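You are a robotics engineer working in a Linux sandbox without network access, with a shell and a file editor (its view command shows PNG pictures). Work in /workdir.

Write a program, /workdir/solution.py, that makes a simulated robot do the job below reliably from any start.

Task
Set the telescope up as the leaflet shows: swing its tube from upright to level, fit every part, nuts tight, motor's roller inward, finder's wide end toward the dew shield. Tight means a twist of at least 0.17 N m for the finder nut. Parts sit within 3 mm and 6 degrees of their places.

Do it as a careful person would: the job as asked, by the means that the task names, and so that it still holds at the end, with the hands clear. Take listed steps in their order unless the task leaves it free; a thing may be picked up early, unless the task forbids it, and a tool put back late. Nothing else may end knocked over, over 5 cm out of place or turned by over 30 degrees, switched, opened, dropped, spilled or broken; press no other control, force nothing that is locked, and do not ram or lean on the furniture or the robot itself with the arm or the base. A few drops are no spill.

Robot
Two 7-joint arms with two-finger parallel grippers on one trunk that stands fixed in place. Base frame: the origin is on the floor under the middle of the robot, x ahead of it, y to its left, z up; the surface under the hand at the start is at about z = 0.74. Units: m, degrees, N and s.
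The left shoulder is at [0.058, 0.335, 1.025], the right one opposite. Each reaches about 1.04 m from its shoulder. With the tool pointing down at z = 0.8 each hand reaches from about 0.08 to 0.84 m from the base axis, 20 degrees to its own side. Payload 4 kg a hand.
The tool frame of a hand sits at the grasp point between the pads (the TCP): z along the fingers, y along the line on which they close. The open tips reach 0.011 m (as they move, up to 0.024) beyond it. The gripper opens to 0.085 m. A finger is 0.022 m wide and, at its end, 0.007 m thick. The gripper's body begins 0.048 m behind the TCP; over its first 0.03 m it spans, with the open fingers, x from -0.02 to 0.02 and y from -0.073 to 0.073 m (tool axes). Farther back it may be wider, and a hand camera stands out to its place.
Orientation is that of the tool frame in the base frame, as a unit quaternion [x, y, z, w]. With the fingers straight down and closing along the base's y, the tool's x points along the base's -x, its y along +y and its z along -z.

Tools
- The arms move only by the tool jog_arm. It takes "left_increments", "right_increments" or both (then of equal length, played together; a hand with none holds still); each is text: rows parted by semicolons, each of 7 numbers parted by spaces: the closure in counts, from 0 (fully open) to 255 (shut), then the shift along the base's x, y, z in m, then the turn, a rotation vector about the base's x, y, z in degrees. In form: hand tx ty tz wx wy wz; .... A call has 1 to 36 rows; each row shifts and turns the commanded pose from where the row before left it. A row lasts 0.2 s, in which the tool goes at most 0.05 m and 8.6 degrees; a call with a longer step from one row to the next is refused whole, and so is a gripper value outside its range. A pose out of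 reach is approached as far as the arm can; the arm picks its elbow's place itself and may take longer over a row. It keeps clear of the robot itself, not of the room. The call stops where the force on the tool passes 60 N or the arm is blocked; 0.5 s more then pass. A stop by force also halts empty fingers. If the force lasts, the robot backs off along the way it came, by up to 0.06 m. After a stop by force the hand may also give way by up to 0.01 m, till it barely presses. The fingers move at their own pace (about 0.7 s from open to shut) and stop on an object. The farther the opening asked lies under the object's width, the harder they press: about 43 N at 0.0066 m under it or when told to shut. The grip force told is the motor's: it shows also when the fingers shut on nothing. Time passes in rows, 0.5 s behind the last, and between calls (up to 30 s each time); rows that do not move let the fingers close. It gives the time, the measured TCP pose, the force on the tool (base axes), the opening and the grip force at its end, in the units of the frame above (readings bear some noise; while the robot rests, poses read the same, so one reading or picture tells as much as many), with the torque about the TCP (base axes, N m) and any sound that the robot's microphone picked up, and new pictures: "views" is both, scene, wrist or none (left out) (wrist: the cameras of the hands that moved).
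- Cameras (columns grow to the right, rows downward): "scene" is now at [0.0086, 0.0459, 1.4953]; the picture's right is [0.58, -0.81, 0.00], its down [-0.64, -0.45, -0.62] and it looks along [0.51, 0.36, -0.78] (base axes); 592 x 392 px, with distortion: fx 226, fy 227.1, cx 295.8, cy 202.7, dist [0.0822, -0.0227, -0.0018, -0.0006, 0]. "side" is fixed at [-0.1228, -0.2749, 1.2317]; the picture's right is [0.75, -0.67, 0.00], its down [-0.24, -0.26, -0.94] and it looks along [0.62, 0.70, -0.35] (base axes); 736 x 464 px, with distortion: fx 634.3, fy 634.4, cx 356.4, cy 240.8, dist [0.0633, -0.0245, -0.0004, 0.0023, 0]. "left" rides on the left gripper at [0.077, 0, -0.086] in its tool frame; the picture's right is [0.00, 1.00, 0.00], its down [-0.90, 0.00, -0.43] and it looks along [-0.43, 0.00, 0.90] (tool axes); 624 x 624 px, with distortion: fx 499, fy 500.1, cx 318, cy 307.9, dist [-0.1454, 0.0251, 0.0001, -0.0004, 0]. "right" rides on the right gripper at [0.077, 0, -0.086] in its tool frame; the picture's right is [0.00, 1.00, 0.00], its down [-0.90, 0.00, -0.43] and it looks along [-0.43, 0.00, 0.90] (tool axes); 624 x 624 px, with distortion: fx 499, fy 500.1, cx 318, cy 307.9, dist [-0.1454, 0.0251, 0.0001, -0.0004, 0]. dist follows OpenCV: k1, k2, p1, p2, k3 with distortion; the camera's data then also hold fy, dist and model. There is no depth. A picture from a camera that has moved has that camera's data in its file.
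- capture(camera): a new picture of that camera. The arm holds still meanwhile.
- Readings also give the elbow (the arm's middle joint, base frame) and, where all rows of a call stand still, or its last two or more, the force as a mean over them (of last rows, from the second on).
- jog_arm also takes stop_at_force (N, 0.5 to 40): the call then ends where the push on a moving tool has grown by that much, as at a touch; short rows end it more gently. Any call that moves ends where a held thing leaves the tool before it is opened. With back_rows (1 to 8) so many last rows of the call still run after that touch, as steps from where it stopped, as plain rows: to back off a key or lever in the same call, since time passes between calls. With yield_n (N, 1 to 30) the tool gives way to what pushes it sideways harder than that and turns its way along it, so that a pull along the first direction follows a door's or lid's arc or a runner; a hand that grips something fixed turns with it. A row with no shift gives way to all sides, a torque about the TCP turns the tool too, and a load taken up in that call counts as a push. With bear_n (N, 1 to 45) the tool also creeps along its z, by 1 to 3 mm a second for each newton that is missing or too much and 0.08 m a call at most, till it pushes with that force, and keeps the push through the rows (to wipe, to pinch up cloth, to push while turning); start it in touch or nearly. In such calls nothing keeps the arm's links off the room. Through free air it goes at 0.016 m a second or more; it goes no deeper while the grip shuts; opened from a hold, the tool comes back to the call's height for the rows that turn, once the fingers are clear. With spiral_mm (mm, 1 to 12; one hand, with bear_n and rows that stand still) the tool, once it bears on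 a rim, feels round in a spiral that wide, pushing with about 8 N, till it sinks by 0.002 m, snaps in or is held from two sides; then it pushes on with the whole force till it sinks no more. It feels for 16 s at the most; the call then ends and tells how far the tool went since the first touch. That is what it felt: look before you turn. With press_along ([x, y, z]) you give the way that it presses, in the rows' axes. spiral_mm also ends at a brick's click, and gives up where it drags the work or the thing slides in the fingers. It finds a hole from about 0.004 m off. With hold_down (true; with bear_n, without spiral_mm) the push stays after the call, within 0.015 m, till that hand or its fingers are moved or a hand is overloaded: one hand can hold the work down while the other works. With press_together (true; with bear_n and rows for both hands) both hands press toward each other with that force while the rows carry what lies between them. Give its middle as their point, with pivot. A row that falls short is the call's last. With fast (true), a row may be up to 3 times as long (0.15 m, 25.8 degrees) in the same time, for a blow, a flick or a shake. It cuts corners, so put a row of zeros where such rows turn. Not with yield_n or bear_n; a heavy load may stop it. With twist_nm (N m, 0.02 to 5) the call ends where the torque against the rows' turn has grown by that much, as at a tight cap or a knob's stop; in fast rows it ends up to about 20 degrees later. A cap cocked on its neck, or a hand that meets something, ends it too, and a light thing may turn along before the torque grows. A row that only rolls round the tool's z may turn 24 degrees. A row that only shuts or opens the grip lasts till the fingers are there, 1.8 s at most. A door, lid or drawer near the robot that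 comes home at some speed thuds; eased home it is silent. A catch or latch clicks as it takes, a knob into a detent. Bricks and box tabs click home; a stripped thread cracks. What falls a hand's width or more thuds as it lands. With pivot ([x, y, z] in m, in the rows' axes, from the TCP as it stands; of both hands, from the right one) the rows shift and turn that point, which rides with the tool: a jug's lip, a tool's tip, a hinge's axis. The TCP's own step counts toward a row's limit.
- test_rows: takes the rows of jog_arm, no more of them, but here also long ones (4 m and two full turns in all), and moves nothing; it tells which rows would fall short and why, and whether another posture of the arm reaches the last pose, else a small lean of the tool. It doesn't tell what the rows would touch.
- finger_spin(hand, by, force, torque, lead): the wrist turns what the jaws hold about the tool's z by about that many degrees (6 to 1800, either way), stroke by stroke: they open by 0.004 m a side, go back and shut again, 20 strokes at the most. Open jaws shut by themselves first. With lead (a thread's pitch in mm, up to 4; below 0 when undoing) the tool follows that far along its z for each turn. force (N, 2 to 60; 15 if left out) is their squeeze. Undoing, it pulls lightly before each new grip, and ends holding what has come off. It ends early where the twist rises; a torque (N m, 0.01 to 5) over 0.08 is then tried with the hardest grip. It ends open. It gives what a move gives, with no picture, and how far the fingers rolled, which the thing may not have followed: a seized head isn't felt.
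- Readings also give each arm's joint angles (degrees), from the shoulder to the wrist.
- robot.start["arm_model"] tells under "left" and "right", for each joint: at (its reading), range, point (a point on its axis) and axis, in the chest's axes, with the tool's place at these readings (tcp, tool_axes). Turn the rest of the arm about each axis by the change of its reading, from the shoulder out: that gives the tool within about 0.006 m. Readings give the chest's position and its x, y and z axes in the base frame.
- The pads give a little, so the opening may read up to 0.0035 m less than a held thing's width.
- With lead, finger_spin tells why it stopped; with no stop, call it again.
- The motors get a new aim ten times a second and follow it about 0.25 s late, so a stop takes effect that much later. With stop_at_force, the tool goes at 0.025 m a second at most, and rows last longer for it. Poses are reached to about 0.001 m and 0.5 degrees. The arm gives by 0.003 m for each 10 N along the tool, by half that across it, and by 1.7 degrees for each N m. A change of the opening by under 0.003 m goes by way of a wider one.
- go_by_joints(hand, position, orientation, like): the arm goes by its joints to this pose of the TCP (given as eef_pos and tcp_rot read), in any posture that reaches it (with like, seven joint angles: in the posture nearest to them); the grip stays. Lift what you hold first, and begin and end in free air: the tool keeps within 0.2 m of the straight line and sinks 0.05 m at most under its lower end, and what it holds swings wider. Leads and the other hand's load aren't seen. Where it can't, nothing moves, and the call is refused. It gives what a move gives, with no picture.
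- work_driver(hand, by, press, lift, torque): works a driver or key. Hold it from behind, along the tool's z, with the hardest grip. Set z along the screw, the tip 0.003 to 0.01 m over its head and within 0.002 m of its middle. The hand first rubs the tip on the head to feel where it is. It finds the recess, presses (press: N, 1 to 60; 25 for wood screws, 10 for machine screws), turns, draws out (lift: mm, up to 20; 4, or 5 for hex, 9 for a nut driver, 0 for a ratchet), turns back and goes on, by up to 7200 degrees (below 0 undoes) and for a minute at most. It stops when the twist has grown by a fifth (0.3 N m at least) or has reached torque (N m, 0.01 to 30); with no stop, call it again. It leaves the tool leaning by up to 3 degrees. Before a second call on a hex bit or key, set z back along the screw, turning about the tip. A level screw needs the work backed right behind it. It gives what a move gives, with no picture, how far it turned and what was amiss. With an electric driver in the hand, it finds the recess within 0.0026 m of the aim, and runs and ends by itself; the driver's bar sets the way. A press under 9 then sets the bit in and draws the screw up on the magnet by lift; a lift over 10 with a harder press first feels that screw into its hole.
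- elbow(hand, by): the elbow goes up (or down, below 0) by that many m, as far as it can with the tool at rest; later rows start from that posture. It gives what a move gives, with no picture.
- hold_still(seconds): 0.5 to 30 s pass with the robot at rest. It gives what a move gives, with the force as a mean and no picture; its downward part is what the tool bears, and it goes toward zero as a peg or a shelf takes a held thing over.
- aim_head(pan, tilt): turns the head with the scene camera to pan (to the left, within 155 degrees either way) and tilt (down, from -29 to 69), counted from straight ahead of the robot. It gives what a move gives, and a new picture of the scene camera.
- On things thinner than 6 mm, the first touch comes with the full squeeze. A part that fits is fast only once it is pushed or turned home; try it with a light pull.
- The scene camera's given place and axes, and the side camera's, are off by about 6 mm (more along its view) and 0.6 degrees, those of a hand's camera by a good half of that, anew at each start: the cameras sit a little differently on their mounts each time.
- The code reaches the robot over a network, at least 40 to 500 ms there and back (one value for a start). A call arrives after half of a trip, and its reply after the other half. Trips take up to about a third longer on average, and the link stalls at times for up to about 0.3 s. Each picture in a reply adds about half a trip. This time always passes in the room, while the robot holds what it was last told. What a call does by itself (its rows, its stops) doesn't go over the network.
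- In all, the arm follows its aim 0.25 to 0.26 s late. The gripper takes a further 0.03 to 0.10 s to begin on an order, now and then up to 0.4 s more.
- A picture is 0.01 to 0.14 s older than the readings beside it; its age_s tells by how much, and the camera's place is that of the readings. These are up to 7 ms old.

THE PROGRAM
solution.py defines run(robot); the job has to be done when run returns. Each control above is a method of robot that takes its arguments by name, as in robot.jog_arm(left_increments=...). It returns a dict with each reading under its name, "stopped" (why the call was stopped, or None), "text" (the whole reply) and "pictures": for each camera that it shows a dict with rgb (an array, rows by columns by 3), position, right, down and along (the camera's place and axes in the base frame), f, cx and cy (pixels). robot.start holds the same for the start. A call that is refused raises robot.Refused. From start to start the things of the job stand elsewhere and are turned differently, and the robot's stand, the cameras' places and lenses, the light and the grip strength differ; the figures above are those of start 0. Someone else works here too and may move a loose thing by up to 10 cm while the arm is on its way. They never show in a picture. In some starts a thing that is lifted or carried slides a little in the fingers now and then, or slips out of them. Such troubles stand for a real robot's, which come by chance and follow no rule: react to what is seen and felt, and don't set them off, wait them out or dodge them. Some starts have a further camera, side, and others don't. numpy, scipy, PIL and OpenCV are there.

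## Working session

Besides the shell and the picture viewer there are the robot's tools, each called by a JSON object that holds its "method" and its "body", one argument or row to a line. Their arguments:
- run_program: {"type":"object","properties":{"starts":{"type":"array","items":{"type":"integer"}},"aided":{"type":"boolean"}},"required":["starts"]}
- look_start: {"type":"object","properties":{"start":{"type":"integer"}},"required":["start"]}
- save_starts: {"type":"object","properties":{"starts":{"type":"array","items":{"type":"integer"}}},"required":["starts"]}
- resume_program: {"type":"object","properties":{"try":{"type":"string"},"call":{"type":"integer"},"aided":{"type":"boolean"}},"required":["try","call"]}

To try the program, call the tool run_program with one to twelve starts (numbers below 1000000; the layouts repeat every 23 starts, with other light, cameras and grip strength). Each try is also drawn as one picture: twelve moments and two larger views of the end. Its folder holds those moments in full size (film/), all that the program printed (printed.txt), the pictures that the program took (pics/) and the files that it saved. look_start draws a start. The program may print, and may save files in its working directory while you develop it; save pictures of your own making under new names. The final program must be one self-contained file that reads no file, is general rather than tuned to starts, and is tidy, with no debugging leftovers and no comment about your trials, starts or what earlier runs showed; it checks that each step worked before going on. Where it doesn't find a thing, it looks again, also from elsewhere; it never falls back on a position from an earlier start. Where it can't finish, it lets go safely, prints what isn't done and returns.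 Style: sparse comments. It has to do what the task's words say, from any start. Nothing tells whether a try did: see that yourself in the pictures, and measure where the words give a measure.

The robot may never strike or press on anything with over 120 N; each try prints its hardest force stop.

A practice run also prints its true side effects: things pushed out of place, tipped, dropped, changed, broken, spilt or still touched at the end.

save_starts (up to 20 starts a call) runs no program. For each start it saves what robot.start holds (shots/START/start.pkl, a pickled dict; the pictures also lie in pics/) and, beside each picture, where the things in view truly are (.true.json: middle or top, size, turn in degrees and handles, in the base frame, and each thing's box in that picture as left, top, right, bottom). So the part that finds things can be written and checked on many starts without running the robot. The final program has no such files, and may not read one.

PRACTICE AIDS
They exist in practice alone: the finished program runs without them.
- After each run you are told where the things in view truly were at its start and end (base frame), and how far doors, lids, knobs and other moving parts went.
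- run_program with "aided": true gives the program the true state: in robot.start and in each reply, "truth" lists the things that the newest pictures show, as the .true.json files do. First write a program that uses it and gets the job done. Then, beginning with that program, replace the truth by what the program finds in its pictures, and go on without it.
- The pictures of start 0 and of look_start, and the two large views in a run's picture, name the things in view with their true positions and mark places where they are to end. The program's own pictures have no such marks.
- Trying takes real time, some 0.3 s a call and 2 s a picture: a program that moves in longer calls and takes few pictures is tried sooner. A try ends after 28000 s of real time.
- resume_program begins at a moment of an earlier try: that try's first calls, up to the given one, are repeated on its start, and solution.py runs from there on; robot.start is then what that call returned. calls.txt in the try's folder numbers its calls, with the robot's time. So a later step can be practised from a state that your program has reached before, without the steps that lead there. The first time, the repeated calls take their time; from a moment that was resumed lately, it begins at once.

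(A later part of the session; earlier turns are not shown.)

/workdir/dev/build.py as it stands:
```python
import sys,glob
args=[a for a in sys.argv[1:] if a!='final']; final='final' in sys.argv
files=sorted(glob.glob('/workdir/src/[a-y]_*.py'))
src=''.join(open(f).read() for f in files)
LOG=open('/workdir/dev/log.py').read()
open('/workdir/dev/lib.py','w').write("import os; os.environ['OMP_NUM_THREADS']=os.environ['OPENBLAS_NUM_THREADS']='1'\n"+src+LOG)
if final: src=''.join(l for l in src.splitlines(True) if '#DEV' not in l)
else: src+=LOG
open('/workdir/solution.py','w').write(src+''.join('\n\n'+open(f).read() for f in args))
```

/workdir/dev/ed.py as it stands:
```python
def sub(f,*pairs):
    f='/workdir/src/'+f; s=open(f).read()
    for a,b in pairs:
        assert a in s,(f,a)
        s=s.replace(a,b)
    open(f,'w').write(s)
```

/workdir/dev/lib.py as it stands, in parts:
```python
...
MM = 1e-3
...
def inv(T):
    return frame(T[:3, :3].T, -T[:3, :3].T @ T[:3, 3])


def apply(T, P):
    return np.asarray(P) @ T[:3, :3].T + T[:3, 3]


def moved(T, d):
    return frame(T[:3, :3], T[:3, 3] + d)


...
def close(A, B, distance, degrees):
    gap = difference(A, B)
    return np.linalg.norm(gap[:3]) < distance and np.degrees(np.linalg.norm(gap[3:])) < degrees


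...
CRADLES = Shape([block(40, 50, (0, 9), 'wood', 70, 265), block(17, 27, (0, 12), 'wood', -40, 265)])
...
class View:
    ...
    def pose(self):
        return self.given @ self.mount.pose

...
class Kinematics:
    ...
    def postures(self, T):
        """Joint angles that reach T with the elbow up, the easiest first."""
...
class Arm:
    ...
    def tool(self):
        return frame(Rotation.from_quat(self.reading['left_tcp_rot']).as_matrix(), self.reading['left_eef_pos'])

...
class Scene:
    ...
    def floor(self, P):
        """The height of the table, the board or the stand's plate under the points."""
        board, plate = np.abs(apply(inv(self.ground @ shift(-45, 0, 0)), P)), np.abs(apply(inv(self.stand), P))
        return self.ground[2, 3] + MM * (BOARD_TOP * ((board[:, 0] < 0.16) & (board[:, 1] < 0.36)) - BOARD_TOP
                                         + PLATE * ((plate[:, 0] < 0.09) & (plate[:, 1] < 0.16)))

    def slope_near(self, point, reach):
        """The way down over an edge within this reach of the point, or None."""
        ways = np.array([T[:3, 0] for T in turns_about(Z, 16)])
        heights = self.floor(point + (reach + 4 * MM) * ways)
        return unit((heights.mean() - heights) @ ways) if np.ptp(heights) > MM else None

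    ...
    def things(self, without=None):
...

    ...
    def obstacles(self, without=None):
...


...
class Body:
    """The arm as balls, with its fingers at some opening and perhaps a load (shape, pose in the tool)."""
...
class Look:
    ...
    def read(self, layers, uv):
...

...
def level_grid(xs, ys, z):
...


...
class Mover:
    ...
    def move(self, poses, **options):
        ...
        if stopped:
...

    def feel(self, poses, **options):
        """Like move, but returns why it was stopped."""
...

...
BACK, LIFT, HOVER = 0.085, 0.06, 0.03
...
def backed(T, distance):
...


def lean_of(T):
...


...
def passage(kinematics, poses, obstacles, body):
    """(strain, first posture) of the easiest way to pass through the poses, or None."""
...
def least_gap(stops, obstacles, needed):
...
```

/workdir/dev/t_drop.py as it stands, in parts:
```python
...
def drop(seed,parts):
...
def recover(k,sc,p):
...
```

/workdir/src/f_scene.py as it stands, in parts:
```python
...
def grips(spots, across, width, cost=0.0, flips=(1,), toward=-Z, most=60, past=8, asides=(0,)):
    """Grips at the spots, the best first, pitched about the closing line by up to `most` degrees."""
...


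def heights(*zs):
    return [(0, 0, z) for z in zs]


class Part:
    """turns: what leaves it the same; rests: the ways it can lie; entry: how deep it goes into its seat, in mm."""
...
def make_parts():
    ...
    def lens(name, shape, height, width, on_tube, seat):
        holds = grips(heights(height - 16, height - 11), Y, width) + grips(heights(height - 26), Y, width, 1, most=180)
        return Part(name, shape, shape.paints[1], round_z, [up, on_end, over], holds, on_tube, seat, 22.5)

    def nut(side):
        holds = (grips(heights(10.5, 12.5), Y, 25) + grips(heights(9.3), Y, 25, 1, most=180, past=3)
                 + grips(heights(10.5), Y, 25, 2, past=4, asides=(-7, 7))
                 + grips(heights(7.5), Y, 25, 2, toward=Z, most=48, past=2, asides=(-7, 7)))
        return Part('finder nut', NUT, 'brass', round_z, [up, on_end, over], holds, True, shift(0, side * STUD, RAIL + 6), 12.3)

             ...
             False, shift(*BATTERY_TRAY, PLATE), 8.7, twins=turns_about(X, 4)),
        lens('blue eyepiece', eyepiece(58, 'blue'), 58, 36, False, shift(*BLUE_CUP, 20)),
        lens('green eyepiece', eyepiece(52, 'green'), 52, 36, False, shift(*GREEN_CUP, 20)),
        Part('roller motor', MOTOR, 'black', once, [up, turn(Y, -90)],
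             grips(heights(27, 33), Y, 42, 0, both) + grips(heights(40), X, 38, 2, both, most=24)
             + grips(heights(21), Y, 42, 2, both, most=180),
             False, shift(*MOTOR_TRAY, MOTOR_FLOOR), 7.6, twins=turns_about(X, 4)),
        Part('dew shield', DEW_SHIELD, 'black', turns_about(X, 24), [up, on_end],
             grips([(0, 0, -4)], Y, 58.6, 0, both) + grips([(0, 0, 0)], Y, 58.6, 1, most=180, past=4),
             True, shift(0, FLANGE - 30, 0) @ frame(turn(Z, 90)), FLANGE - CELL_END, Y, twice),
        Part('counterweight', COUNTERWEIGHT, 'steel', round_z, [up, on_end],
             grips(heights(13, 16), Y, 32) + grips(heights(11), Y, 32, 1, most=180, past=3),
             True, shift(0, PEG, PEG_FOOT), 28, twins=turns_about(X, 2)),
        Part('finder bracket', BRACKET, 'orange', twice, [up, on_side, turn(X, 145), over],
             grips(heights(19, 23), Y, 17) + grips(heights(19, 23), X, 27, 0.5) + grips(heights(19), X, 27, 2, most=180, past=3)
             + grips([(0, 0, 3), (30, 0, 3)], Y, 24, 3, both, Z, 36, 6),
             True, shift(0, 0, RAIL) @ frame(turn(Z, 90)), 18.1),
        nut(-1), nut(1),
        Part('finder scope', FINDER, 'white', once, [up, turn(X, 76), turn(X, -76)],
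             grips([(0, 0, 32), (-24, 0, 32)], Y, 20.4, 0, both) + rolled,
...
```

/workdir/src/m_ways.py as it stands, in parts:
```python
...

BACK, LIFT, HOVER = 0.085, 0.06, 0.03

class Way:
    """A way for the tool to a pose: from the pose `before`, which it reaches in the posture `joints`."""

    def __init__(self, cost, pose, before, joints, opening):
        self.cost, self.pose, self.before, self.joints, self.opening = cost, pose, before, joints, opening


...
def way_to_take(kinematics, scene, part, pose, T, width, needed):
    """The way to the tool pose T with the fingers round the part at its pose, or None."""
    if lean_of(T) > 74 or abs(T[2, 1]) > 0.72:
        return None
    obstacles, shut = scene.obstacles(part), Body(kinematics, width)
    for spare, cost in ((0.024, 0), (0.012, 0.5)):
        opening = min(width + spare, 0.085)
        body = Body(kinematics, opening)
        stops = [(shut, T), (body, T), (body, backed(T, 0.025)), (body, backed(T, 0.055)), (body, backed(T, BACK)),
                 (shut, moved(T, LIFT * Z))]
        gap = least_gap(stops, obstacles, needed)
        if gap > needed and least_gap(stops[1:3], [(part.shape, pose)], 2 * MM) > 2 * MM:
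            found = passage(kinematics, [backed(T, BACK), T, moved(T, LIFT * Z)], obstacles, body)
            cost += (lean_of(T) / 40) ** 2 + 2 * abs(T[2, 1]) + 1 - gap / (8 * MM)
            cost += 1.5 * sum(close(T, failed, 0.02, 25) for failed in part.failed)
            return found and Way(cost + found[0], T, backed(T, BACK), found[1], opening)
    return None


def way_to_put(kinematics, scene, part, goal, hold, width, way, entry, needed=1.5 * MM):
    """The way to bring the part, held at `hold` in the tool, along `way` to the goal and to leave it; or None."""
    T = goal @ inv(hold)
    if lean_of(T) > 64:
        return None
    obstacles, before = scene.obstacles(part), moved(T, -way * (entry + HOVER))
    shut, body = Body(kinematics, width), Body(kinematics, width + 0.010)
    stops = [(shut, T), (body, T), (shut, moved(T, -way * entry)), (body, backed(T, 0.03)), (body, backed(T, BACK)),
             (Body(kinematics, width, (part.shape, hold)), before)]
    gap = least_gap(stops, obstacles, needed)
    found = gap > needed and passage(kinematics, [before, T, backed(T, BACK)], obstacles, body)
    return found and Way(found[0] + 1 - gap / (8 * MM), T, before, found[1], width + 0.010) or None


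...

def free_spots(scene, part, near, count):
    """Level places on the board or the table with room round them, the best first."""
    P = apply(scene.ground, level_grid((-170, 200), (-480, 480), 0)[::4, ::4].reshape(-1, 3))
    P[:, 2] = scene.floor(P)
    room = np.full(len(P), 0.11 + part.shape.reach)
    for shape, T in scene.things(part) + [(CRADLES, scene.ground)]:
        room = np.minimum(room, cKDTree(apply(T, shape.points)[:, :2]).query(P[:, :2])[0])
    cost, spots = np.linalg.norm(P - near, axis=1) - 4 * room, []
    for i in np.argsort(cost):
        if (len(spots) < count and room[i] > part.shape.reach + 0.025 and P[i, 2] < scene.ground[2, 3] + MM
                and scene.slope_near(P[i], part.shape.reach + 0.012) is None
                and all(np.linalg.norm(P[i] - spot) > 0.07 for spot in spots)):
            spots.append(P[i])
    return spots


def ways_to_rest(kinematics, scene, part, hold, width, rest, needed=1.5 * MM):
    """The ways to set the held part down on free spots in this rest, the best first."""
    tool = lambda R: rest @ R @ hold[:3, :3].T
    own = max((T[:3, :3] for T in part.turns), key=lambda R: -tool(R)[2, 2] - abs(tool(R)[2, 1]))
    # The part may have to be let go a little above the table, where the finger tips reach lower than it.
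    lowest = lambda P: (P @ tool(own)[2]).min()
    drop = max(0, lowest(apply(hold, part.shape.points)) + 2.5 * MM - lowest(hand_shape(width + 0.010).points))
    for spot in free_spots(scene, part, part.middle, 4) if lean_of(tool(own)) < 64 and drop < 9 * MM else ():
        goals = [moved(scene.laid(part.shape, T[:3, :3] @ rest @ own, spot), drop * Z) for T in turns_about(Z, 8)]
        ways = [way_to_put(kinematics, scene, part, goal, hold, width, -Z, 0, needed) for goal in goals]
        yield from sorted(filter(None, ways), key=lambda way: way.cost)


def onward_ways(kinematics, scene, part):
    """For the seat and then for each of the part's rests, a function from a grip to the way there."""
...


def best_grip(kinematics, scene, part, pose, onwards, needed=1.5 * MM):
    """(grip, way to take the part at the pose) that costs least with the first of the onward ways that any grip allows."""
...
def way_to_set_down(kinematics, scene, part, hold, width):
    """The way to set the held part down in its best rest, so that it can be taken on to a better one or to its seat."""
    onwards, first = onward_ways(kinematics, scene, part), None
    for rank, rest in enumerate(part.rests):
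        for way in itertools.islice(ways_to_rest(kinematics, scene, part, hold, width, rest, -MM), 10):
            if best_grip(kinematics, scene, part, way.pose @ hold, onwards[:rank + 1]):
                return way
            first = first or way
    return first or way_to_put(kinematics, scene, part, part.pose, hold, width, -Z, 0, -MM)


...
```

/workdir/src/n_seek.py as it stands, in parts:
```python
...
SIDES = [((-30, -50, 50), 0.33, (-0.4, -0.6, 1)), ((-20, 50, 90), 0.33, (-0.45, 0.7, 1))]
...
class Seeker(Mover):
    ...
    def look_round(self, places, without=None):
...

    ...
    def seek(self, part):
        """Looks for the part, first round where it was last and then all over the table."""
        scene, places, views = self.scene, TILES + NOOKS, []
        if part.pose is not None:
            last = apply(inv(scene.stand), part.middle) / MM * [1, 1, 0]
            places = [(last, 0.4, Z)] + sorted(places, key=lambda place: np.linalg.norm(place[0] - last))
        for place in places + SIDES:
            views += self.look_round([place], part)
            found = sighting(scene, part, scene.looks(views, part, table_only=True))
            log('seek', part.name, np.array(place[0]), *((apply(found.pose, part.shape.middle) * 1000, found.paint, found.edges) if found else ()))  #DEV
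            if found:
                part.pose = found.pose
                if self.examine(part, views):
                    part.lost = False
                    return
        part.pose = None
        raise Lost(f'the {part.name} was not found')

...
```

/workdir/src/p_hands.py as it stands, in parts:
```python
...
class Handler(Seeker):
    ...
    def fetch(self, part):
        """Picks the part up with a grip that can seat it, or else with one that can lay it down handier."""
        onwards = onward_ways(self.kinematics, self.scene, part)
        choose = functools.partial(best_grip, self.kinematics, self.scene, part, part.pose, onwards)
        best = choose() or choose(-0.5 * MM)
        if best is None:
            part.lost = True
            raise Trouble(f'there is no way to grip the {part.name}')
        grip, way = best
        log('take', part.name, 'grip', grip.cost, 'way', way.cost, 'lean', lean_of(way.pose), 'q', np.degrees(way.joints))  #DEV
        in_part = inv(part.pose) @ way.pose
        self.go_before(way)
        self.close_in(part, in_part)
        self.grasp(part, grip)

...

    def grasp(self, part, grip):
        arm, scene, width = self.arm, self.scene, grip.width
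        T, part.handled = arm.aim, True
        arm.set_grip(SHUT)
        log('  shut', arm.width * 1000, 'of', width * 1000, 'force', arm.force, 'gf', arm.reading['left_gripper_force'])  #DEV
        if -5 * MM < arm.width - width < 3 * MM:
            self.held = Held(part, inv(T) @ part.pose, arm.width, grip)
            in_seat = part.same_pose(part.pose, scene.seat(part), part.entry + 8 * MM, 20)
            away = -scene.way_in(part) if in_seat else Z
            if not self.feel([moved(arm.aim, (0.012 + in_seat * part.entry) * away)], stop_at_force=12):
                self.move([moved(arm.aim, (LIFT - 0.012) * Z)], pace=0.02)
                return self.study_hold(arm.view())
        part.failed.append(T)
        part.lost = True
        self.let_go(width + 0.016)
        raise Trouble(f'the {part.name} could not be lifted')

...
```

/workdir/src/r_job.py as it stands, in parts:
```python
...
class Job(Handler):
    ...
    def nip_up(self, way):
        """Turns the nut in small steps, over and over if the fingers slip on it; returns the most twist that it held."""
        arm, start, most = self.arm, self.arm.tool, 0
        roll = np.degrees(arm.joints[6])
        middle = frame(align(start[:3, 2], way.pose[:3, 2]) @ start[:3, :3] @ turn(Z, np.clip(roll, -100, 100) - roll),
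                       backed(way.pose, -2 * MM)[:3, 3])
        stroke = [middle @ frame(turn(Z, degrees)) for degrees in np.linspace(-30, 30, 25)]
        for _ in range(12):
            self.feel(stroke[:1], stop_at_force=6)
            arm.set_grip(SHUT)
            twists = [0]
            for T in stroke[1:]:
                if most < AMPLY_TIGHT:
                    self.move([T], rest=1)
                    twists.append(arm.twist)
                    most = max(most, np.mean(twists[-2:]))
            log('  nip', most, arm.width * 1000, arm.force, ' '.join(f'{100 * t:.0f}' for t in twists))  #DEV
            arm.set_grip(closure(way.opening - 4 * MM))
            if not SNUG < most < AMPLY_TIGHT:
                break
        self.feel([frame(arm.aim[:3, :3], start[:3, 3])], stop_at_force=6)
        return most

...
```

```bash
cd /workdir/dev && cat > /tmp/why.py <<'E'
import sys; sys.path.insert(0,'/workdir/dev')
from t_drop import *
import collections
def why(k,sc,p,T,width):
    if lean_of(T)>88 or abs(T[2,1])>0.72: return 'a lean'
    obst=sc.obstacles(p); shut=Body(k,width); body=Body(k,min(width+0.012,0.085))
    if least_gap([(shut,T),(body,T)],obst,-0.5*MM)<-0.5*MM: return 'b at'
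    if least_gap([(body,T),(body,backed(T,0.025))],[(p.shape,p.pose)],2*MM)<=2*MM: return 'c self'
    if least_gap([(body,backed(T,d)) for d in (0.025,0.055,BACK)],obst,-0.5*MM)<-0.5*MM: return 'd back'
    if not k.postures(T): return 'e ik'
    if not passage(k,[backed(T,BACK),T],obst,body): return 'f passage'
    lift=least_gap([(shut,moved(T,LIFT*Z))],obst,-0.5*MM)>-0.5*MM
    return f'ok lean{"<64" if lean_of(T)<64 else "<74" if lean_of(T)<74 else "<88"} {"" if lift else "nolift"}'
for seed in map(int,sys.argv[1:]):
    s,k,sc,p,r=drop(seed,list(range(13)))
    c=collections.Counter(why(k,sc,p,p.pose@T@g.pose,g.width) for g in p.grips for T in p.turns)
    print(seed,p.name,r,(apply(inv(sc.stand),p.middle)*1000).round().astype(int),{a:b for a,b in sorted(c.items()) if a>'c'},flush=True)
E
export OMP_NUM_THREADS=1; python3 /tmp/why.py 204 205 208 209 220 221 226 228 237 243 331 > /tmp/d1.txt & python3 /tmp/why.py 300 302 307 308 310 312 325 327 328 332 336 > /tmp/d2.txt; wait; cat /tmp/d1.txt /tmp/d2.txt; sed -n 44,74p ../src/b_model.py; grep -n "def hand_at" -B22 -A22 ../src/b_model.py | head -70
```

```text
204 counterweight 1 [  67 -147   34] {'d back': 5, 'e ik': 23, 'f passage': 6, 'ok lean<64 nolift': 9}
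205 barlow lens 1 [ 33 102  38] {'d back': 3, 'ok lean<64 nolift': 3}
208 red eyepiece 2 [41 97 51] {'d back': 1, 'f passage': 3, 'ok lean<64 nolift': 6, 'ok lean<74 nolift': 1}
209 green eyepiece 1 [-118    9   18] {}
220 barlow lens 1 [54 68 38] {}
221 dew shield 0 [ 21 -63  47] {'d back': 3, 'ok lean<64 nolift': 1}
226 finder nut 2 [  -7 -106   25] {'d back': 2, 'f passage': 1}
228 finder nut 1 [ -13 -114   30] {}
237 counterweight 0 [117 -36   6] {'d back': 1, 'e ik': 24}
243 counterweight 1 [ -12 -106   34] {}
331 roller motor 1 [ 35 111  44] {'d back': 3}
300 finder nut 2 [  79 -106   25] {'d back': 12, 'e ik': 17, 'f passage': 8, 'ok lean<64 nolift': 2}
302 finder nut 2 [30 26 25] {}
307 finder nut 1 [ 74 -91  30] {'e ik': 6, 'f passage': 1, 'ok lean<64 nolift': 1}
308 finder nut 2 [ 61 -69  25] {'d back': 2, 'e ik': 2, 'f passage': 2, 'ok lean<64 nolift': 3}
310 counterweight 0 [ 44 -45  29] {}
312 finder bracket 3 [ 49 -88  32] {}
325 counterweight 1 [  45 -144   34] {'d back': 1, 'e ik': 10, 'f passage': 1, 'ok lean<64 nolift': 1}
327 finder nut 1 [ 56 -69  30] {}
328 red eyepiece 1 [-32  87  36] {}
332 battery pack 1 [106 389  12] {'e ik': 9, 'f passage': 6}
336 red eyepiece 2 [60 82 51] {'d back': 4, 'e ik': 1, 'f passage': 6, 'ok lean<64 nolift': 2}
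    return hand_at(int(round(width / MM)))[0]


# The stand's frame: origin under the middle of its plate, x away from its front, y along the level tube to its rear.
BLUE_CUP, GREEN_CUP = (-48.2, -70.1), (-48.2, -128.1)
KEYPAD_TRAY, BATTERY_TRAY, MOTOR_TRAY = (-48, -5.7), (-48, 128.2), (-38.3, 52.7)
PLATE, MOTOR_FLOOR, PIVOT = 17.8, 179, (39.9, 0, 200.2)
STAND = Shape(
    [block(180, 319.6, (3.6, PLATE), 'slate', rounding=2),
     disc(20, (PLATE, 42.2), 'blue', *BLUE_CUP, 16.3, 0.8), disc(20, (PLATE, 42.2), 'green', *GREEN_CUP, 16.3, 0.8),
     block(23.4, 23.4, (PLATE, 174.7), 'slate', *MOTOR_TRAY, 1), block(45.4, 49.3, (174.7, MOTOR_FLOOR), 'slate', *MOTOR_TRAY)]
    + fence(71.4, 41.3, 3, (PLATE, 24.3), 'black', *KEYPAD_TRAY) + fence(59.3, 35.2, 3, (PLATE, 26.5), 'black', *BATTERY_TRAY)
    + fence(39.4, 43.3, 3, (MOTOR_FLOOR, 186.6), 'slate', *MOTOR_TRAY)
    + [Hull([(x, s * y, z) for x in xs for s in (-1, 1) for y, z in ((39.8, PLATE), (19, 204), (9, 216))], 'slate')
       for xs in ((-1.8, 5.8), (74.1, 81.5))])

# The tube's frame: origin at the pivot, with the stand's axes when the tube is level.
STUD, PEG, DIAGONAL, RAIL, PEG_FOOT, FLANGE, CELL_END = 48, -95, 144.9, 30.2, 27.8, -123.6, -157.8
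CELL_WIDTH, PITCH = 50.4 * MM, 1.0
TUBE = Shape(
    [rod_y((96.8, -117.6), 24.1, 'white'), rod_y((-117.6, FLANGE), 28.7, 'black', 1),
     rod_y((FLANGE, CELL_END), 25.3, 'black', 1.5), rod_y((96.8, 102.7), 24.1, 'black', 1), rod_y((102.7, 127), 15.2, 'steel'),
     rod_x((-52.1, -45.5), 44.7, 'brass', rounding=1), rod_x((-30, 30), 9, 'black', -15),
     block(23.8, 123.6, (20, RAIL), 'black', rounding=1), block(23.8, 25.7, (20, PEG_FOOT), 'black', 0, PEG, 1),
     disc(4, (PEG_FOOT, 55.8), 'steel', 0, PEG, rounding=1.5),
     disc(3, (RAIL, 48.3), 'steel', 0, STUD), disc(3, (RAIL, 48.3), 'steel', 0, -STUD),
     Hull([(x, y, z) for x in (-19, 19) for y, z in ((127, 20), (165, 20), (165, 11), (137, -18), (127, -18))], 'black'),
     disc(19.6, (20, 45.2), 'steel', 0, DIAGONAL, 16.4, 0.8)]
    + [rod_y((y - 7.1, y + 7.1), 26.7, 'black', 0.8) for y in (-STUD, 0, STUD)])

# The board under the stand with its cradle and socket, and the room, in the stand's first frame.
1-
2-
3-# ---------------------------------------------------------------- models, in mm
4-
5-def finger_tip(width):
6-    """How far the finger tips reach beyond the TCP at this opening, in m."""
7-    return np.sqrt(0.0575 ** 2 - (width / 2 - 0.0057) ** 2) - 0.0332
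8-
9-
10-def prism(half, outline, paint):
11-    return Hull([(x, y, z) for x in (-half, half) for y, z in outline], paint)
12-
13-
14-def rod_x(xs, radius, paint, z=0, bore=0.0, rounding=0.0):
15-    return Ring((xs[0], 0, z), (xs[1], 0, z), radius, paint, bore, rounding)
16-
17-
18-def rod_y(ys, radius, paint, rounding=0.0):
19-    return Ring((0, ys[0], 0), (0, ys[1], 0), radius, paint, 0, rounding)
20-
21-
22-@functools.lru_cache(maxsize=None)
23:def hand_at(opening):
24-    """The fingers at an opening in whole mm, and balls that cover the whole hand and wrist."""
25-    w, t = opening / 2, finger_tip(opening * MM) / MM
26-    knuckle = (69 - 0.2 * (42.5 - w), -88 + 0.55 * (42.5 - w))
27-    pad = ((w, t), (w + 7, t), (w + 12, t - 22), (w + 12, t - 37.5), (w, t - 37.5))
28-    follower = ((w + 1, t - 37), (w + 14, t - 33), (w + 31, t - 47), (w + 31, t - 58), (w + 1, t - 52))
29-    links = ((w + 1, t - 43), (w + 12, t - 39), (w + 31, t - 52), knuckle, (30, -92), (6, -78))
30-    pads, others = [], [box((-20, 20), (-35, 35), (-97, -60), 'hand')]
31-    for s in (-1, 1):
32-        pads.append(prism(11, [(s * y, z) for y, z in pad], 'hand'))
33-        others += [prism(half, [(s * y, z) for y, z in side], 'hand') for half, side in ((14, follower), (19.5, links))]
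34-    bulk = [box((63, 99), (-17, 17), (-111, -77), 'hand'), box((35, 70), (-8, 8), (-124, -98), 'hand'),
35-            box((35, 80), (-47, 47), (-163, -133), 'hand'), box((-55, -29), (-14, 14), (-118, -79), 'hand'),
36-            disc(38, (-135, -96), 'hand'), disc(42, (-310, -142), 'hand')]
37-    groups = [(np.vstack([s.surface(step * MM) for s in solids]), radius)
38-              for solids, step, radius in ((pads, 5, 0), (others, 10, 2), (bulk, 12, 5))]
39-    return (Shape(pads + others), np.vstack([P for P, _ in groups]),
40-            np.concatenate([np.full(len(P), r * MM) for P, r in groups]))
41-
42-
43-def hand_shape(width):
44-    return hand_at(int(round(width / MM)))[0]
45-
```

```bash
cd /workdir && python3 - <<'E'
import sys; sys.path.insert(0,'/workdir/dev')
from ed import sub
sub('m_ways.py',
('''    """A way for the tool to a pose: from the pose `before`, which it reaches in the posture `joints`."""

    def __init__(self, cost, pose, before, joints, opening):
        self.cost, self.pose, self.before, self.joints, self.opening = cost, pose, before, joints, opening
''','''    """A way for the tool to a pose: from the pose `before`, which it reaches in the posture `joints`, and on to `after`."""

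    def __init__(self, cost, pose, before, joints, opening, after=None):
        self.cost, self.pose, self.before, self.joints, self.opening, self.after = cost, pose, before, joints, opening, after
'''),
("BACK, LIFT, HOVER = 0.085, 0.06, 0.03","BACK, LIFT, FIRST_LIFT, HOVER = 0.085, 0.06, 0.008, 0.03"),
('''    for spare, cost in ((0.024, 0), (0.012, 0.5)):
        opening = min(width + spare, 0.085)
        body = Body(kinematics, opening)
        stops = [(shut, T), (body, T), (body, backed(T, 0.025)), (body, backed(T, 0.055)), (body, backed(T, BACK)),
                 (shut, moved(T, LIFT * Z))]
        gap = least_gap(stops, obstacles, needed)
        if gap > needed and least_gap(stops[1:3], [(part.shape, pose)], 2 * MM) > 2 * MM:
            found = passage(kinematics, [backed(T, BACK), T, moved(T, LIFT * Z)], obstacles, body)
            cost += (lean_of(T) / 40) ** 2 + 2 * abs(T[2, 1]) + 1 - gap / (8 * MM)
            cost += 1.5 * sum(close(T, failed, 0.02, 25) for failed in part.failed)
            return found and Way(cost + found[0], T, backed(T, BACK), found[1], opening)
    return None
''','''    for spare, cost in ((0.024, 0), (0.012, 0.5)):
        opening = min(width + spare, 0.085)
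        body = Body(kinematics, opening)
        stops = [(shut, T), (body, T), (body, backed(T, 0.025)), (body, backed(T, 0.055)), (body, backed(T, BACK))]
        gap = least_gap(stops, obstacles, needed)
        if gap > needed and least_gap(stops[1:3], [(part.shape, pose)], 2 * MM) > 2 * MM:
            after = moved(T, LIFT * Z)
            if shut.gap(after, obstacles) < 5 * MM:
                after, cost = backed(moved(T, FIRST_LIFT * Z), BACK), cost + 1
                loaded = Body(kinematics, width, (part.shape, inv(T) @ pose))
                gap = min(gap, least_gap([(loaded, backed(after, -d)) for d in np.linspace(0, BACK, 5)], obstacles, needed))
            found = gap > needed and passage(kinematics, [backed(T, BACK), T, after], obstacles, body)
            cost += (lean_of(T) / 40) ** 2 + 2 * abs(T[2, 1]) + 1 - gap / (8 * MM)
            cost += 1.5 * sum(close(T, failed, 0.02, 25) for failed in part.failed)
            return Way(cost + found[0], T, backed(T, BACK), found[1], opening, after) if found else None
    return None
'''),
("    if lean_of(T) > 64:\n","    if lean_of(T) > STEEPEST:\n"),
("    if lean_of(T) > 74 or","    if lean_of(T) > STEEPEST or"),
("0.085, 0.06, 0.008, 0.03","0.085, 0.06, 0.008, 0.03\nSTEEPEST = 74"),
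("if lean_of(tool(own)) < 64 and","if lean_of(tool(own)) < STEEPEST and"),
('''    return found and Way(found[0] + 1 - gap / (8 * MM), T, before, found[1], width + 0.010) or None
''','''    return Way(found[0] + 1 - gap / (8 * MM) + max(0, lean_of(T) - 60) / 5, T, before, found[1], width + 0.010) if found else None
'''),
('''    cost, spots = np.linalg.norm(P - near, axis=1) - 4 * room, []
''','''    beside_tube = np.linalg.norm(np.maximum(0, np.abs(apply(inv(scene.tube), P)[:, :2]) - [0, 0.17]), axis=1)
    cost, spots = np.linalg.norm(P - near, axis=1) - 4 * room - 1.5 * np.minimum(beside_tube, 0.22), []
'''),
('''        for way in itertools.islice(ways_to_rest(kinematics, scene, part, hold, width, rest, -MM), 10):
            if best_grip(kinematics, scene, part, way.pose @ hold, onwards[:rank + 1]):
                return way
            first = first or way
    return first or way_to_put(''','''        for way in itertools.islice(ways_to_rest(kinematics, scene, part, hold, width, rest, -MM), 24):
            if best_grip(kinematics, scene, part, way.pose @ hold, onwards[:rank + 1]):
                return way
            first = first or way
        if first:
            return first
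    return way_to_put('''))
sub('p_hands.py',("self.grasp(part, grip)","self.grasp(part, grip, way.after[:3, 3] - way.pose[:3, 3])"),
("def grasp(self, part, grip):","def grasp(self, part, grip, lift):"),
("(0.012 + in_seat * part.entry) * away","(FIRST_LIFT + in_seat * (part.entry + 4 * MM)) * away"),
("self.move([moved(arm.aim, (LIFT - 0.012) * Z)], pace=0.02)","self.move([moved(arm.aim, lift - FIRST_LIFT * Z)], pace=0.02)"))
sub('f_scene.py',
('''def heights(*zs):''','''def end_grips(axis, start, end):
    """Grips on the two ends of a round part that lies on its side."""
    return grips([axis * (start + end) / 2], axis, end - start, 4, (1, -1), -np.cross(axis, Y), 0, 2)


def heights(*zs):'''),
('''grips(heights(height - 26), Y, width, 1, most=180)
        return Part(name, shape, shape.paints[1], round_z, [up, on_end, over], holds, on_tube''','''grips(heights(height - 26), Y, width, 1, most=180)
        holds += end_grips(Z, 0, height)
        return Part(name, shape, shape.paints[1], round_z, [up, on_end, over], holds, on_tube'''),
("most=48, past=2, asides=(-7, 7)))","most=48, past=2, asides=(-7, 7)) + end_grips(Z, 0, 14.5))"),
("grips([(0, 0, 0)], Y, 58.6, 1, most=180, past=4),","grips([(0, 0, 0)], Y, 58.6, 1, most=180, past=4)\n             + end_grips(X, -30, 30),"),
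("grips(heights(11), Y, 32, 1, most=180, past=3),","grips(heights(11), Y, 32, 1, most=180, past=3) + end_grips(Z, 0, 22),"))
sub('n_seek.py',('''        for place in places + SIDES:
            views += self.look_round([place], part)
''','''        for place in 2 * (places + SIDES):
            views = (views if place is not places[0] else []) + self.look_round([place], part)
'''))
sub('r_job.py',("        for _ in range(12):\n            self.feel(stroke","        for _ in range(16):\n            self.feel(stroke"))
E
sed -n 89,112p src/b_model.py; python3 dev/build.py; cd dev; cat > /tmp/d.py <<'E'
import sys; sys.path.insert(0,'/workdir/dev')
from t_drop import *
for seed in map(int,sys.argv[1:]):
    t0=time.time(); s,k,sc,p,r=drop(seed,list(range(13))); at=(apply(inv(sc.stand),p.middle)*1000).round().astype(int)
    print(seed,'L',s,p.name,'r',r,at,*recover(k,sc,p),f'{time.time()-t0:.0f}s',flush=True)
E
export OMP_NUM_THREADS=1; timeout 570 python3 /tmp/d.py 204 205 208 209 220 221 226 228 237 243 331 225 304 > /tmp/d1.txt 2>&1 & timeout 570 python3 /tmp/d.py 300 302 305 307 308 310 312 325 326 327 328 332 336 > /tmp/d2.txt 2>&1; wait; cut -c1-170 /tmp/d1.txt /tmp/d2.txt
```

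```text
def eyepiece(height, paint):
    return Shape([disc(15.85, (0, 22), 'steel', rounding=1), disc(18, (22, height - 6), paint, rounding=1.4),
                  disc(16.9, (height - 6, height), 'black', bore=11), disc(11, (height - 7, height - 5.8), 'glass')])


KEYPAD = Shape([block(70, 40, (0, 20), 'white', rounding=4.2)]
               + [disc(3.9, (20, 21), 'red', x, y) for x, y in ((13, 0), (-13, 0), (0, 11), (0, -11))])
BATTERY = Shape([block(58, 34, (0, 34), 'yellow', rounding=3.2)])
MOTOR = Shape([block(22, 42, (0, 42), 'black', rounding=3.5), rod_x((19, 25), 2.5, 'steel', 21),
               rod_x((25, 33), 7, 'orange', 21, rounding=1)]
              + [block(8, 42, (0, 42), 'steel', x, rounding=3) for x in (-15, 15)])
DEW_SHIELD = Shape([rod_x((-30, 30), 29.3, 'black', bore=26, rounding=0.5)])
COUNTERWEIGHT = Shape([disc(16, (0, 22), 'steel', bore=4.4, rounding=0.6)])
SOCKET_FLOOR = 17.7
BRACKET = Shape([block(122, 24, (0, 6), 'orange', rounding=0.6), block(27, 17, (6, SOCKET_FLOOR), 'orange')]
                + fence(21, 11, 3, (SOCKET_FLOOR, 29), 'orange')
                + [disc(3.5, (5.8, 6.02), 'hole', s * STUD) for s in (-1, 1)])
NUT = Shape([disc(7.5, (0, 4), 'brass', bore=3), disc(12.5, (4, 14.5), 'brass', bore=3, rounding=0.5)])
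FINDER = Shape([block(20, 10, (0, 24), 'black', rounding=1), rod_x((-40.3, 22), 10.2, 'white', 32, rounding=0.9),
                rod_x((22, 44.3), 13.2, 'black', 32, rounding=0.9), rod_x((-52.4, -40.3), 6.8, 'black', 32, rounding=0.9)])
BARLOW = Shape([disc(15.85, (0, 23), 'steel', rounding=1), disc(19.7, (23, 37), 'black'),
                disc(19.7, (37, 60), 'black', bore=16.2)])
204 L 17 counterweight r 1 [  67 -147   34] 4.0/30 seat/60 3s
205 L 12 barlow lens r 1 [ 33 102  38] tight 2.6/44 seat/48 5s
208 L 20 red eyepiece r 2 [41 97 51] 5.0/48 rest90/42 2.6/42 seat/48 8s
209 L 16 green eyepiece r 1 [-118    9   18] 4.0/15 rest90/0 5.0/18 rest0/72 0.0/0 seat/0 10s
220 L 18 barlow lens r 1 [54 68 38] tight NOGRIP 4s
221 L 8 dew shield r 0 [ 21 -63  47] tight NOGRIP 5s
226 L 20 finder nut r 2 [  -7 -106   25] tight NOGRIP 10s
228 L 15 finder nut r 1 [ -13 -114   30] tight NOGRIP 6s
237 L 18 counterweight r 0 [117 -36   6] tight NOGRIP 12s
243 L 20 counterweight r 1 [ -12 -106   34] tight NOGRIP 4s
331 L 2 roller motor r 1 [ 35 111  44] tight NOGRIP 1s
225 L 19 finder bracket r 2 [-222  -12    8] 3.3/35 rest145/35 3.0/35 rest145/35 6.0/61 rest90/6 4.6/42 seat/48 49s
304 L 17 finder bracket r 3 [-143   46   15] 3.0/0 rest145/35 6.0/61 rest90/6 4.6/42 seat/48 20s
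300 L 1 finder nut r 2 [  79 -106   25] 3.4/36 rest90/54 4.0/15 rest90/0 2.6/66 seat/24 36s
302 L 18 finder nut r 2 [30 26 25] tight NOGRIP 11s
305 L 7 finder nut r 2 [126  25   2] 2.2/12 rest180/12 3.4/36 rest90/54 6.0/30 seat/60 35s
307 L 22 finder nut r 1 [ 74 -91  30] 4.0/45 rest90/0 2.6/66 seat/24 15s
308 L 14 finder nut r 2 [ 61 -69  25] 3.4/36 rest90/54 5.0/33 rest0/60 0.3/0 seat/0 22s
310 L 3 counterweight r 0 [ 44 -45  29] tight NOGRIP 11s
312 L 0 finder bracket r 3 [ 49 -88  32] tight NOGRIP 1s
325 L 0 counterweight r 1 [  45 -144   34] 4.0/45 rest90/0 5.0/33 seat/60 11s
326 L 5 keypad r 3 [-200  132   11] 3.6/24 rest90/66 4.4/54 rest90/54 4.4/54 rest90/54 4.4/54 rest90/54 4.4/54 rest90/54 4.4/54 rest90/54 LOOP 75s
327 L 8 finder nut r 1 [ 56 -69  30] tight NOGRIP 6s
328 L 6 red eyepiece r 1 [-32  87  36] tight NOGRIP 3s
332 L 9 battery pack r 1 [106 389  12] tight NOGRIP 1s
336 L 8 red eyepiece r 2 [60 82 51] tight NOGRIP 5s
```

```bash
cd /workdir && python3 - <<'E'
import sys; sys.path.insert(0,'/workdir/dev')
from ed import sub
sub('m_ways.py',("STEEPEST = 74","STEEPEST_TAKE, STEEPEST_PUT = 74, 64"),("    if lean_of(T) > STEEPEST:\n","    if lean_of(T) > STEEPEST_PUT:\n"),
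("> STEEPEST or","> STEEPEST_TAKE or"),("< STEEPEST and","< STEEPEST_PUT and"),(" + max(0, lean_of(T) - 60) / 5",""))
E
python3 dev/build.py; cd dev; cat > /tmp/k.py <<'E'
import sys; sys.path.insert(0,'/workdir/dev')
from t_drop import *
s,k,sc,p,r=drop(326,list(range(13)))
for n in range(2):
    on=onward_ways(k,sc,p); g,take=best_grip(k,sc,p,p.pose,on)
    print('grip',g.pose[:3,3].round(3),g.pose[:3,2].round(2),[bool(o(g)) for o in on])
    w=way_to_set_down(k,sc,p,inv(g.pose),g.width); p.pose=w.pose@inv(g.pose); print((inv(sc.stand)@p.pose).round(3))
for g in p.grips:
    if on[1](g):
        leans=[round(lean_of(p.pose@T@g.pose)) for T in p.turns]
        if min(leans)<75: print(g.pose[:3,3].round(3),g.pose[:3,2].round(2),g.pose[:3,1].round(),leans,[len(k.postures(p.pose@T@g.pose)) for T in p.turns],[round(Body(k,g.width).gap(p.pose@T@g.pose,sc.obstacles(p))*1000) for T in p.turns],[round(Body(k,g.width+0.012).gap(p.pose@T@g.pose,[(p.shape,p.pose)])*1000) for T in p.turns])
E
timeout 500 python3 /tmp/k.py 2>&1 | head -40
```

```text
grip [ 0.035  0.    -0.011] [-0.59  0.    0.81] [False, False, True, False, True]
[[-0.     0.707 -0.707 -0.163]
 [-0.     0.707  0.707  0.433]
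 [ 1.     0.     0.     0.026]
 [ 0.     0.     0.     1.   ]]
grip [ 0.035  0.    -0.011] [-0.59  0.    0.81] [False, False, True, False, True]
[[-0.     0.707 -0.707 -0.163]
 [-0.     0.707  0.707  0.453]
 [ 1.     0.     0.     0.026]
 [ 0.     0.     0.     1.   ]]
[0.028 0.    0.033] [-0.31  0.   -0.95] [0. 1. 0.] [72, 108] [0, 0] [-12, -30] [6, 6]
[0.028 0.    0.033] [-0.31  0.   -0.95] [ 0. -1.  0.] [72, 108] [0, 0] [-1, -30] [6, 6]
[-0.009  0.     0.029] [ 0.59  0.   -0.81] [0. 1. 0.] [126, 54] [0, 0] [-30, 21] [6, 6]
[-0.006  0.     0.03 ] [ 0.41  0.   -0.91] [0. 1. 0.] [114, 66] [0, 0] [-30, 9] [6, 6]
[0.006 0.    0.03 ] [-0.41  0.   -0.91] [0. 1. 0.] [66, 114] [0, 0] [-23, -30] [6, 6]
[0.009 0.    0.029] [-0.59  0.   -0.81] [0. 1. 0.] [54, 126] [0, 0] [4, -30] [6, 6]
[0.011 0.    0.027] [-0.74  0.   -0.67] [0. 1. 0.] [42, 138] [0, 0] [22, -30] [5, 5]
[0.013 0.    0.024] [-0.87  0.   -0.5 ] [0. 1. 0.] [30, 150] [0, 0] [23, -29] [5, 5]
[-0.013  0.     0.024] [ 0.87  0.   -0.5 ] [ 0. -1.  0.] [150, 30] [0, 0] [-29, 23] [5, 5]
[-0.011  0.     0.027] [ 0.74  0.   -0.67] [ 0. -1.  0.] [138, 42] [0, 0] [-30, 22] [5, 5]
[-0.009  0.     0.029] [ 0.59  0.   -0.81] [ 0. -1.  0.] [126, 54] [0, 0] [-30, 4] [6, 6]
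[-0.006  0.     0.03 ] [ 0.41  0.   -0.91] [ 0. -1.  0.] [114, 66] [0, 0] [-30, -23] [6, 6]
[0.006 0.    0.03 ] [-0.41  0.   -0.91] [ 0. -1.  0.] [66, 114] [0, 0] [9, -30] [6, 6]
[0.009 0.    0.029] [-0.59  0.   -0.81] [ 0. -1.  0.] [54, 126] [0, 0] [21, -30] [6, 6]
[0.013 0.    0.029] [ 0.74  0.   -0.67] [0. 1. 0.] [138, 42] [0, 0] [-29, -2] [6, 6]
[0.015 0.    0.031] [ 0.59  0.   -0.81] [0. 1. 0.] [126, 54] [0, 0] [-30, -3] [6, 6]
[0.018 0.    0.033] [ 0.41  0.   -0.91] [0. 1. 0.] [114, 66] [0, 0] [-30, -6] [6, 6]
[0.03  0.    0.033] [-0.41  0.   -0.91] [0. 1. 0.] [66, 114] [0, 0] [1, -30] [6, 6]
[0.033 0.    0.031] [-0.59  0.   -0.81] [0. 1. 0.] [54, 126] [0, 0] [28, -30] [6, 6]
[0.035 0.    0.029] [-0.74  0.   -0.67] [0. 1. 0.] [42, 138] [0, 0] [40, -30] [6, 6]
[0.037 0.    0.027] [-0.87  0.   -0.5 ] [0. 1. 0.] [30, 150] [0, 0] [40, -30] [6, 6]
[0.011 0.    0.027] [ 0.87  0.   -0.5 ] [ 0. -1.  0.] [150, 30] [0, 0] [-30, -1] [3, 3]
[0.013 0.    0.029] [ 0.74  0.   -0.67] [ 0. -1.  0.] [138, 42] [0, 0] [-30, -2] [6, 6]
[0.015 0.    0.031] [ 0.59  0.   -0.81] [ 0. -1.  0.] [126, 54] [0, 0] [-30, -20] [6, 6]
[0.018 0.    0.033] [ 0.41  0.   -0.91] [ 0. -1.  0.] [114, 66] [0, 0] [-30, -30] [6, 6]
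[0.03  0.    0.033] [-0.41  0.   -0.91] [ 0. -1.  0.] [66, 114] [0, 0] [7, -30] [6, 6]
[0.033 0.    0.031] [-0.59  0.   -0.81] [ 0. -1.  0.] [54, 126] [0, 0] [29, -30] [6, 6]
[0.035 0.    0.029] [-0.74  0.   -0.67] [ 0. -1.  0.] [42, 138] [0, 0] [40, -30] [6, 6]
[0.009 0.    0.027] [ 0.59  0.   -0.81] [0. 1. 0.] [126, 54] [0, 0] [-30, 4] [6, 6]
[0.013 0.    0.03 ] [ 0.41  0.   -0.91] [0. 1. 0.] [114, 66] [0, 0] [-30, -1] [6, 6]
```

```bash
cd /workdir && python3 - <<'E'
import sys,re; sys.path.insert(0,'/workdir/dev')
from ed import sub
s=open('src/m_ways.py').read()
old=s[s.index('def free_spots'):s.index('def ways_to_rest')]
new='''def free_spots(scene, part):
    """Level places on the board or the table with room round them: some near the part, then some in the open."""
    P = apply(scene.ground, level_grid((-170, 200), (-480, 480), 0)[::4, ::4].reshape(-1, 3))
    P[:, 2] = scene.floor(P)
    room = np.full(len(P), 0.11 + part.shape.reach)
    for shape, T in scene.things(part) + [(CRADLES, scene.ground)]:
        room = np.minimum(room, cKDTree(apply(T, shape.points)[:, :2]).query(P[:, :2])[0])
    beside_tube = np.linalg.norm(np.maximum(0, np.abs(apply(inv(scene.tube), P)[:, :2]) - [0, 0.17]), axis=1)
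    spots = []
    for near, count in ((part.middle, 3), (apply(scene.ground, np.array([-0.07, -0.31, 0])), 5)):
        for i in np.argsort(np.linalg.norm(P - near, axis=1) - 4 * room - 1.5 * np.minimum(beside_tube, 0.22)):
            if (len(spots) < count and room[i] > part.shape.reach + 0.025 and P[i, 2] < scene.ground[2, 3] + MM
                    and all(np.linalg.norm(P[i] - spot) > 0.07 for spot in spots)
                    and scene.slope_near(P[i], part.shape.reach + 0.012) is None):
                spots.append(P[i])
                yield P[i]


'''
sub('m_ways.py',(old,new),("free_spots(scene, part, part.middle, 4)","free_spots(scene, part)"),
("for way in itertools.islice(ways_to_rest(kinematics, scene, part, hold, width, rest, -MM), 24):","for way in ways_to_rest(kinematics, scene, part, hold, width, rest, -MM):"))
E
python3 dev/build.py; cd dev; export OMP_NUM_THREADS=1; (timeout 280 python3 /tmp/d.py 326 305 209 300 307 ; timeout 280 python3 t_drop.py 400 30) > /tmp/d1.txt 2>&1 & timeout 560 python3 t_drop.py 500 50 > /tmp/d2.txt 2>&1; wait; head -5 /tmp/d1.txt | cut -c1-150; cat /tmp/d1.txt /tmp/d2.txt | wc -l;  grep -hE "NOGRIP|LOOP|NOREST|Error" /tmp/d1.txt /tmp/d2.txt | cut -c1-150
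```

```text
326 L 5 keypad r 3 [-200  132   11] 4.4/36 rest90/54 3.9/42 rest0/48 0.6/9 seat/9 18s
305 L 7 finder nut r 2 [126  25   2] 2.2/12 rest180/12 3.4/36 rest90/54 6.0/30 seat/60 34s
209 L 16 green eyepiece r 1 [-118    9   18] 4.0/15 rest90/0 2.9/42 seat/48 13s
300 L 1 finder nut r 2 [  79 -106   25] 3.4/36 rest90/54 4.6/42 seat/48 37s
307 L 22 finder nut r 1 [ 74 -91  30] 4.0/45 rest90/0 2.6/66 seat/24 15s
85
406 L 18 keypad r 3 [191  72   2] tight NOGRIP 2s
423 L 11 finder bracket r 2 [54 35 35] tight NOGRIP 2s
500 L 15 finder bracket r 1 [-119   27   12] tight NOGRIP 1s
503 L 5 dew shield r 1 [ 39 -37  48] tight NOGRIP 7s
521 L 3 finder scope r 2 [39 62 29] tight NOGRIP 1s
531 L 12 finder scope r 0 [17 57 40] tight NOGRIP 2s
537 L 6 roller motor r 1 [129 155  21] tight NOGRIP 1s
538 L 3 counterweight r 0 [ 60 -52  29] tight NOGRIP 13s
```

```bash
cd /workdir && cat src/a_geom.py | head -40; grep -n "^def \|^class \|    def " src/a_geom.py src/c_view.py | cut -d: -f3- | tr '\n' ';' | sed 's/  */ /g'; echo; grep -n "^ *#\|\"\"\"" src/a_geom.py src/b_model.py src/c_view.py src/e_arm.py | cut -c1-170; python3 -m pyflakes --version 2>&1 | head -1
```

```text
"""Assembles the telescope in the leaflet's order with the left arm and its hand camera."""
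import functools
import itertools

import cv2
import numpy as np
from scipy.sparse.csgraph import dijkstra
from scipy.spatial import ConvexHull, cKDTree
from scipy.spatial.transform import Rotation

MM = 1e-3
X, Y, Z = np.eye(3)


# ---------------------------------------------------------------- geometry

def unit(v):
    v = np.asarray(v, float)
    return v / (np.linalg.norm(v, axis=-1, keepdims=True) + 1e-12)


def turn(axis, degrees):
    return Rotation.from_rotvec(unit(axis) * np.radians(degrees)).as_matrix()


def rotvec(R):
    return Rotation.from_matrix(R[:3, :3]).as_rotvec()


def angle_between(a, b):
    return np.degrees(np.arccos(np.clip(unit(a) @ unit(b), -1, 1)))


def align(a, b):
    """The least rotation that takes direction a to direction b."""
    axis = np.cross(unit(a), unit(b))
    if np.linalg.norm(axis) < 1e-9:
        axis = np.cross(a, X if abs(unit(a)[0]) < 0.9 else Y)
    return turn(axis, angle_between(a, b))

def unit(v):;def turn(axis, degrees):;def rotvec(R):;def angle_between(a, b):;def align(a, b):;def frame(R=None, p=(0, 0, 0)):;def shift(x, y, z):;def inv(T):;def apply(T, P):;def moved(T, d):;def nudged(T, x):;def difference(A, B):;def close(A, B, distance, degrees):;class Hull:; def __init__(self, corners, paint, rounding=0.0):; def distance(self, P):; def cast(self, eye, rays):; def edges(self, eye, step):; def surface(self, step):;class Ring:; def __init__(self, a, b, radius, paint, bore=0.0, rounding=0.0):; def distance(self, P):; def cast(self, eye, rays):; def span(radius):; def circle(self, radius, height, step, side=1):; def edges(self, eye, step):; def surface(self, step):;def line_samples(step, a, b, normal_1, normal_2):;def box(xs, ys, zs, paint, rounding=0.0):;def block(sx, sy, zs, paint, x=0, y=0, rounding=0.0):;def disc(radius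, zs, paint, x=0, y=0, bore=0.0, rounding=0.0):;def fence(sx, sy, wall, zs, paint, x=0, y=0):;class Shape:; def __init__(self, solids):; def edges(self, eye, step):; def cast(self, T, eye, rays):; def clearance(self, T, P, radii, cap):;class Mount:; def __init__(self):;class View:; def __init__(self, picture, mount):; def pose(self):; def eye(self):; def warp(self, q):; def project(self, P):; def rays(self, uv):; def inside(self, uv, margin=3):; def on_level(self, uv, z):; def sees(self, P, blockers, slack=1.5 * MM):;def lookup(image, uv):;class Outline:; def __init__(self, view, shape, T, blockers, span, step=None):; def scan(self, along, span):; def offset(self, P):; def slopes(self, T):; def support(self, T, sigma=1.2):;def fit(views, place, spread, sigmas, blockers=(), x=None):;def edge_support(views, shape, T, blockers=(), sigma=1.2):;
src/a_geom.py:1:"""Assembles the telescope in the leaflet's order with the left arm and its hand camera."""
src/a_geom.py:15:# ---------------------------------------------------------------- geometry
src/a_geom.py:35:    """The least rotation that takes direction a to direction b."""
src/a_geom.py:67:    """T shifted by x[:3] and turned about its own origin by the rotation vector x[3:]."""
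src/a_geom.py:72:    """The nudge that takes pose B to pose A."""
src/a_geom.py:82:    """A convex solid, given by its corners in mm."""
src/a_geom.py:118:    """A cylinder with an optional bore between two points, in mm."""
src/a_geom.py:179:    """Along an edge: point, tangent and the normals of the two faces that meet there."""
src/a_geom.py:199:    """Four walls round an opening of sx by sy."""
src/a_geom.py:205:    """A rigid union of solids."""
src/a_geom.py:215:        """Edge samples seen from the eye: sharp points, tangents and where the rounded edge shows."""
src/a_geom.py:224:        """Depth, solid index and normal of what each ray meets first."""
src/a_geom.py:238:        """The least gap between the shape at T and the balls at P, up to cap."""
src/b_model.py:3:# ---------------------------------------------------------------- models, in mm
src/b_model.py:6:    """How far the finger tips reach beyond the TCP at this opening, in m."""
src/b_model.py:24:    """The fingers at an opening in whole mm, and balls that cover the whole hand and wrist."""
src/b_model.py:47:# The stand's frame: origin under the middle of its plate, x away from its front, y along the level tube to its rear.
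src/b_model.py:60:# The tube's frame: origin at the pivot, with the stand's axes when the tube is level.
src/b_model.py:74:# The board under the stand with its cradle and socket, and the room, in the stand's first frame.
src/c_view.py:3:# ---------------------------------------------------------------- pictures and edge fitting
src/c_view.py:6:    """Where a camera really sits, relative to the place that its pictures give, and how it shows the wood."""
src/c_view.py:60:        """Which points lie in the picture with none of the (shape, pose) blockers before them."""
src/c_view.py:76:    """The visible edges of a shape in one view, each with the picture's edges found across it."""
src/c_view.py:114:        """Pixels across each edge per metre that its point moves."""
src/c_view.py:125:    """The numbers x, of this spread about zero, that lay the (shape, pose) pairs place(x, view) on the views' edges."""
src/c_view.py:155:    """The share of the shape's visible edges that the pictures show, and how many samples say so."""
src/e_arm.py:3:# ---------------------------------------------------------------- the arm
src/e_arm.py:6:    """A step did not work."""
src/e_arm.py:10:    """The robot would not make a call."""
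src/e_arm.py:14:    """The held part left the fingers."""
src/e_arm.py:18:    """A part is nowhere to be seen."""
src/e_arm.py:34:        """Joint points, joint axes and tool poses for rows of joint angles."""
src/e_arm.py:48:        """From each row of Q, the joint angles that reach T with the third joint kept; and which do."""
src/e_arm.py:72:        """Joint angles that reach T with the elbow up, the easiest first."""
src/e_arm.py:92:        """The joint angles for T that continue from q with the first of these turns of the third joint that works, or None."""
src/e_arm.py:102:    """The left arm's readings and plain moves. aim is the commanded pose, which the tool follows within a mm."""
src/e_arm.py:130:        """The torque against a right-hand turn about the tool's z."""
src/e_arm.py:134:        """Makes a call that should end at the aim; returns why it was stopped, or None."""
python3.13: No module named pyflakes
```

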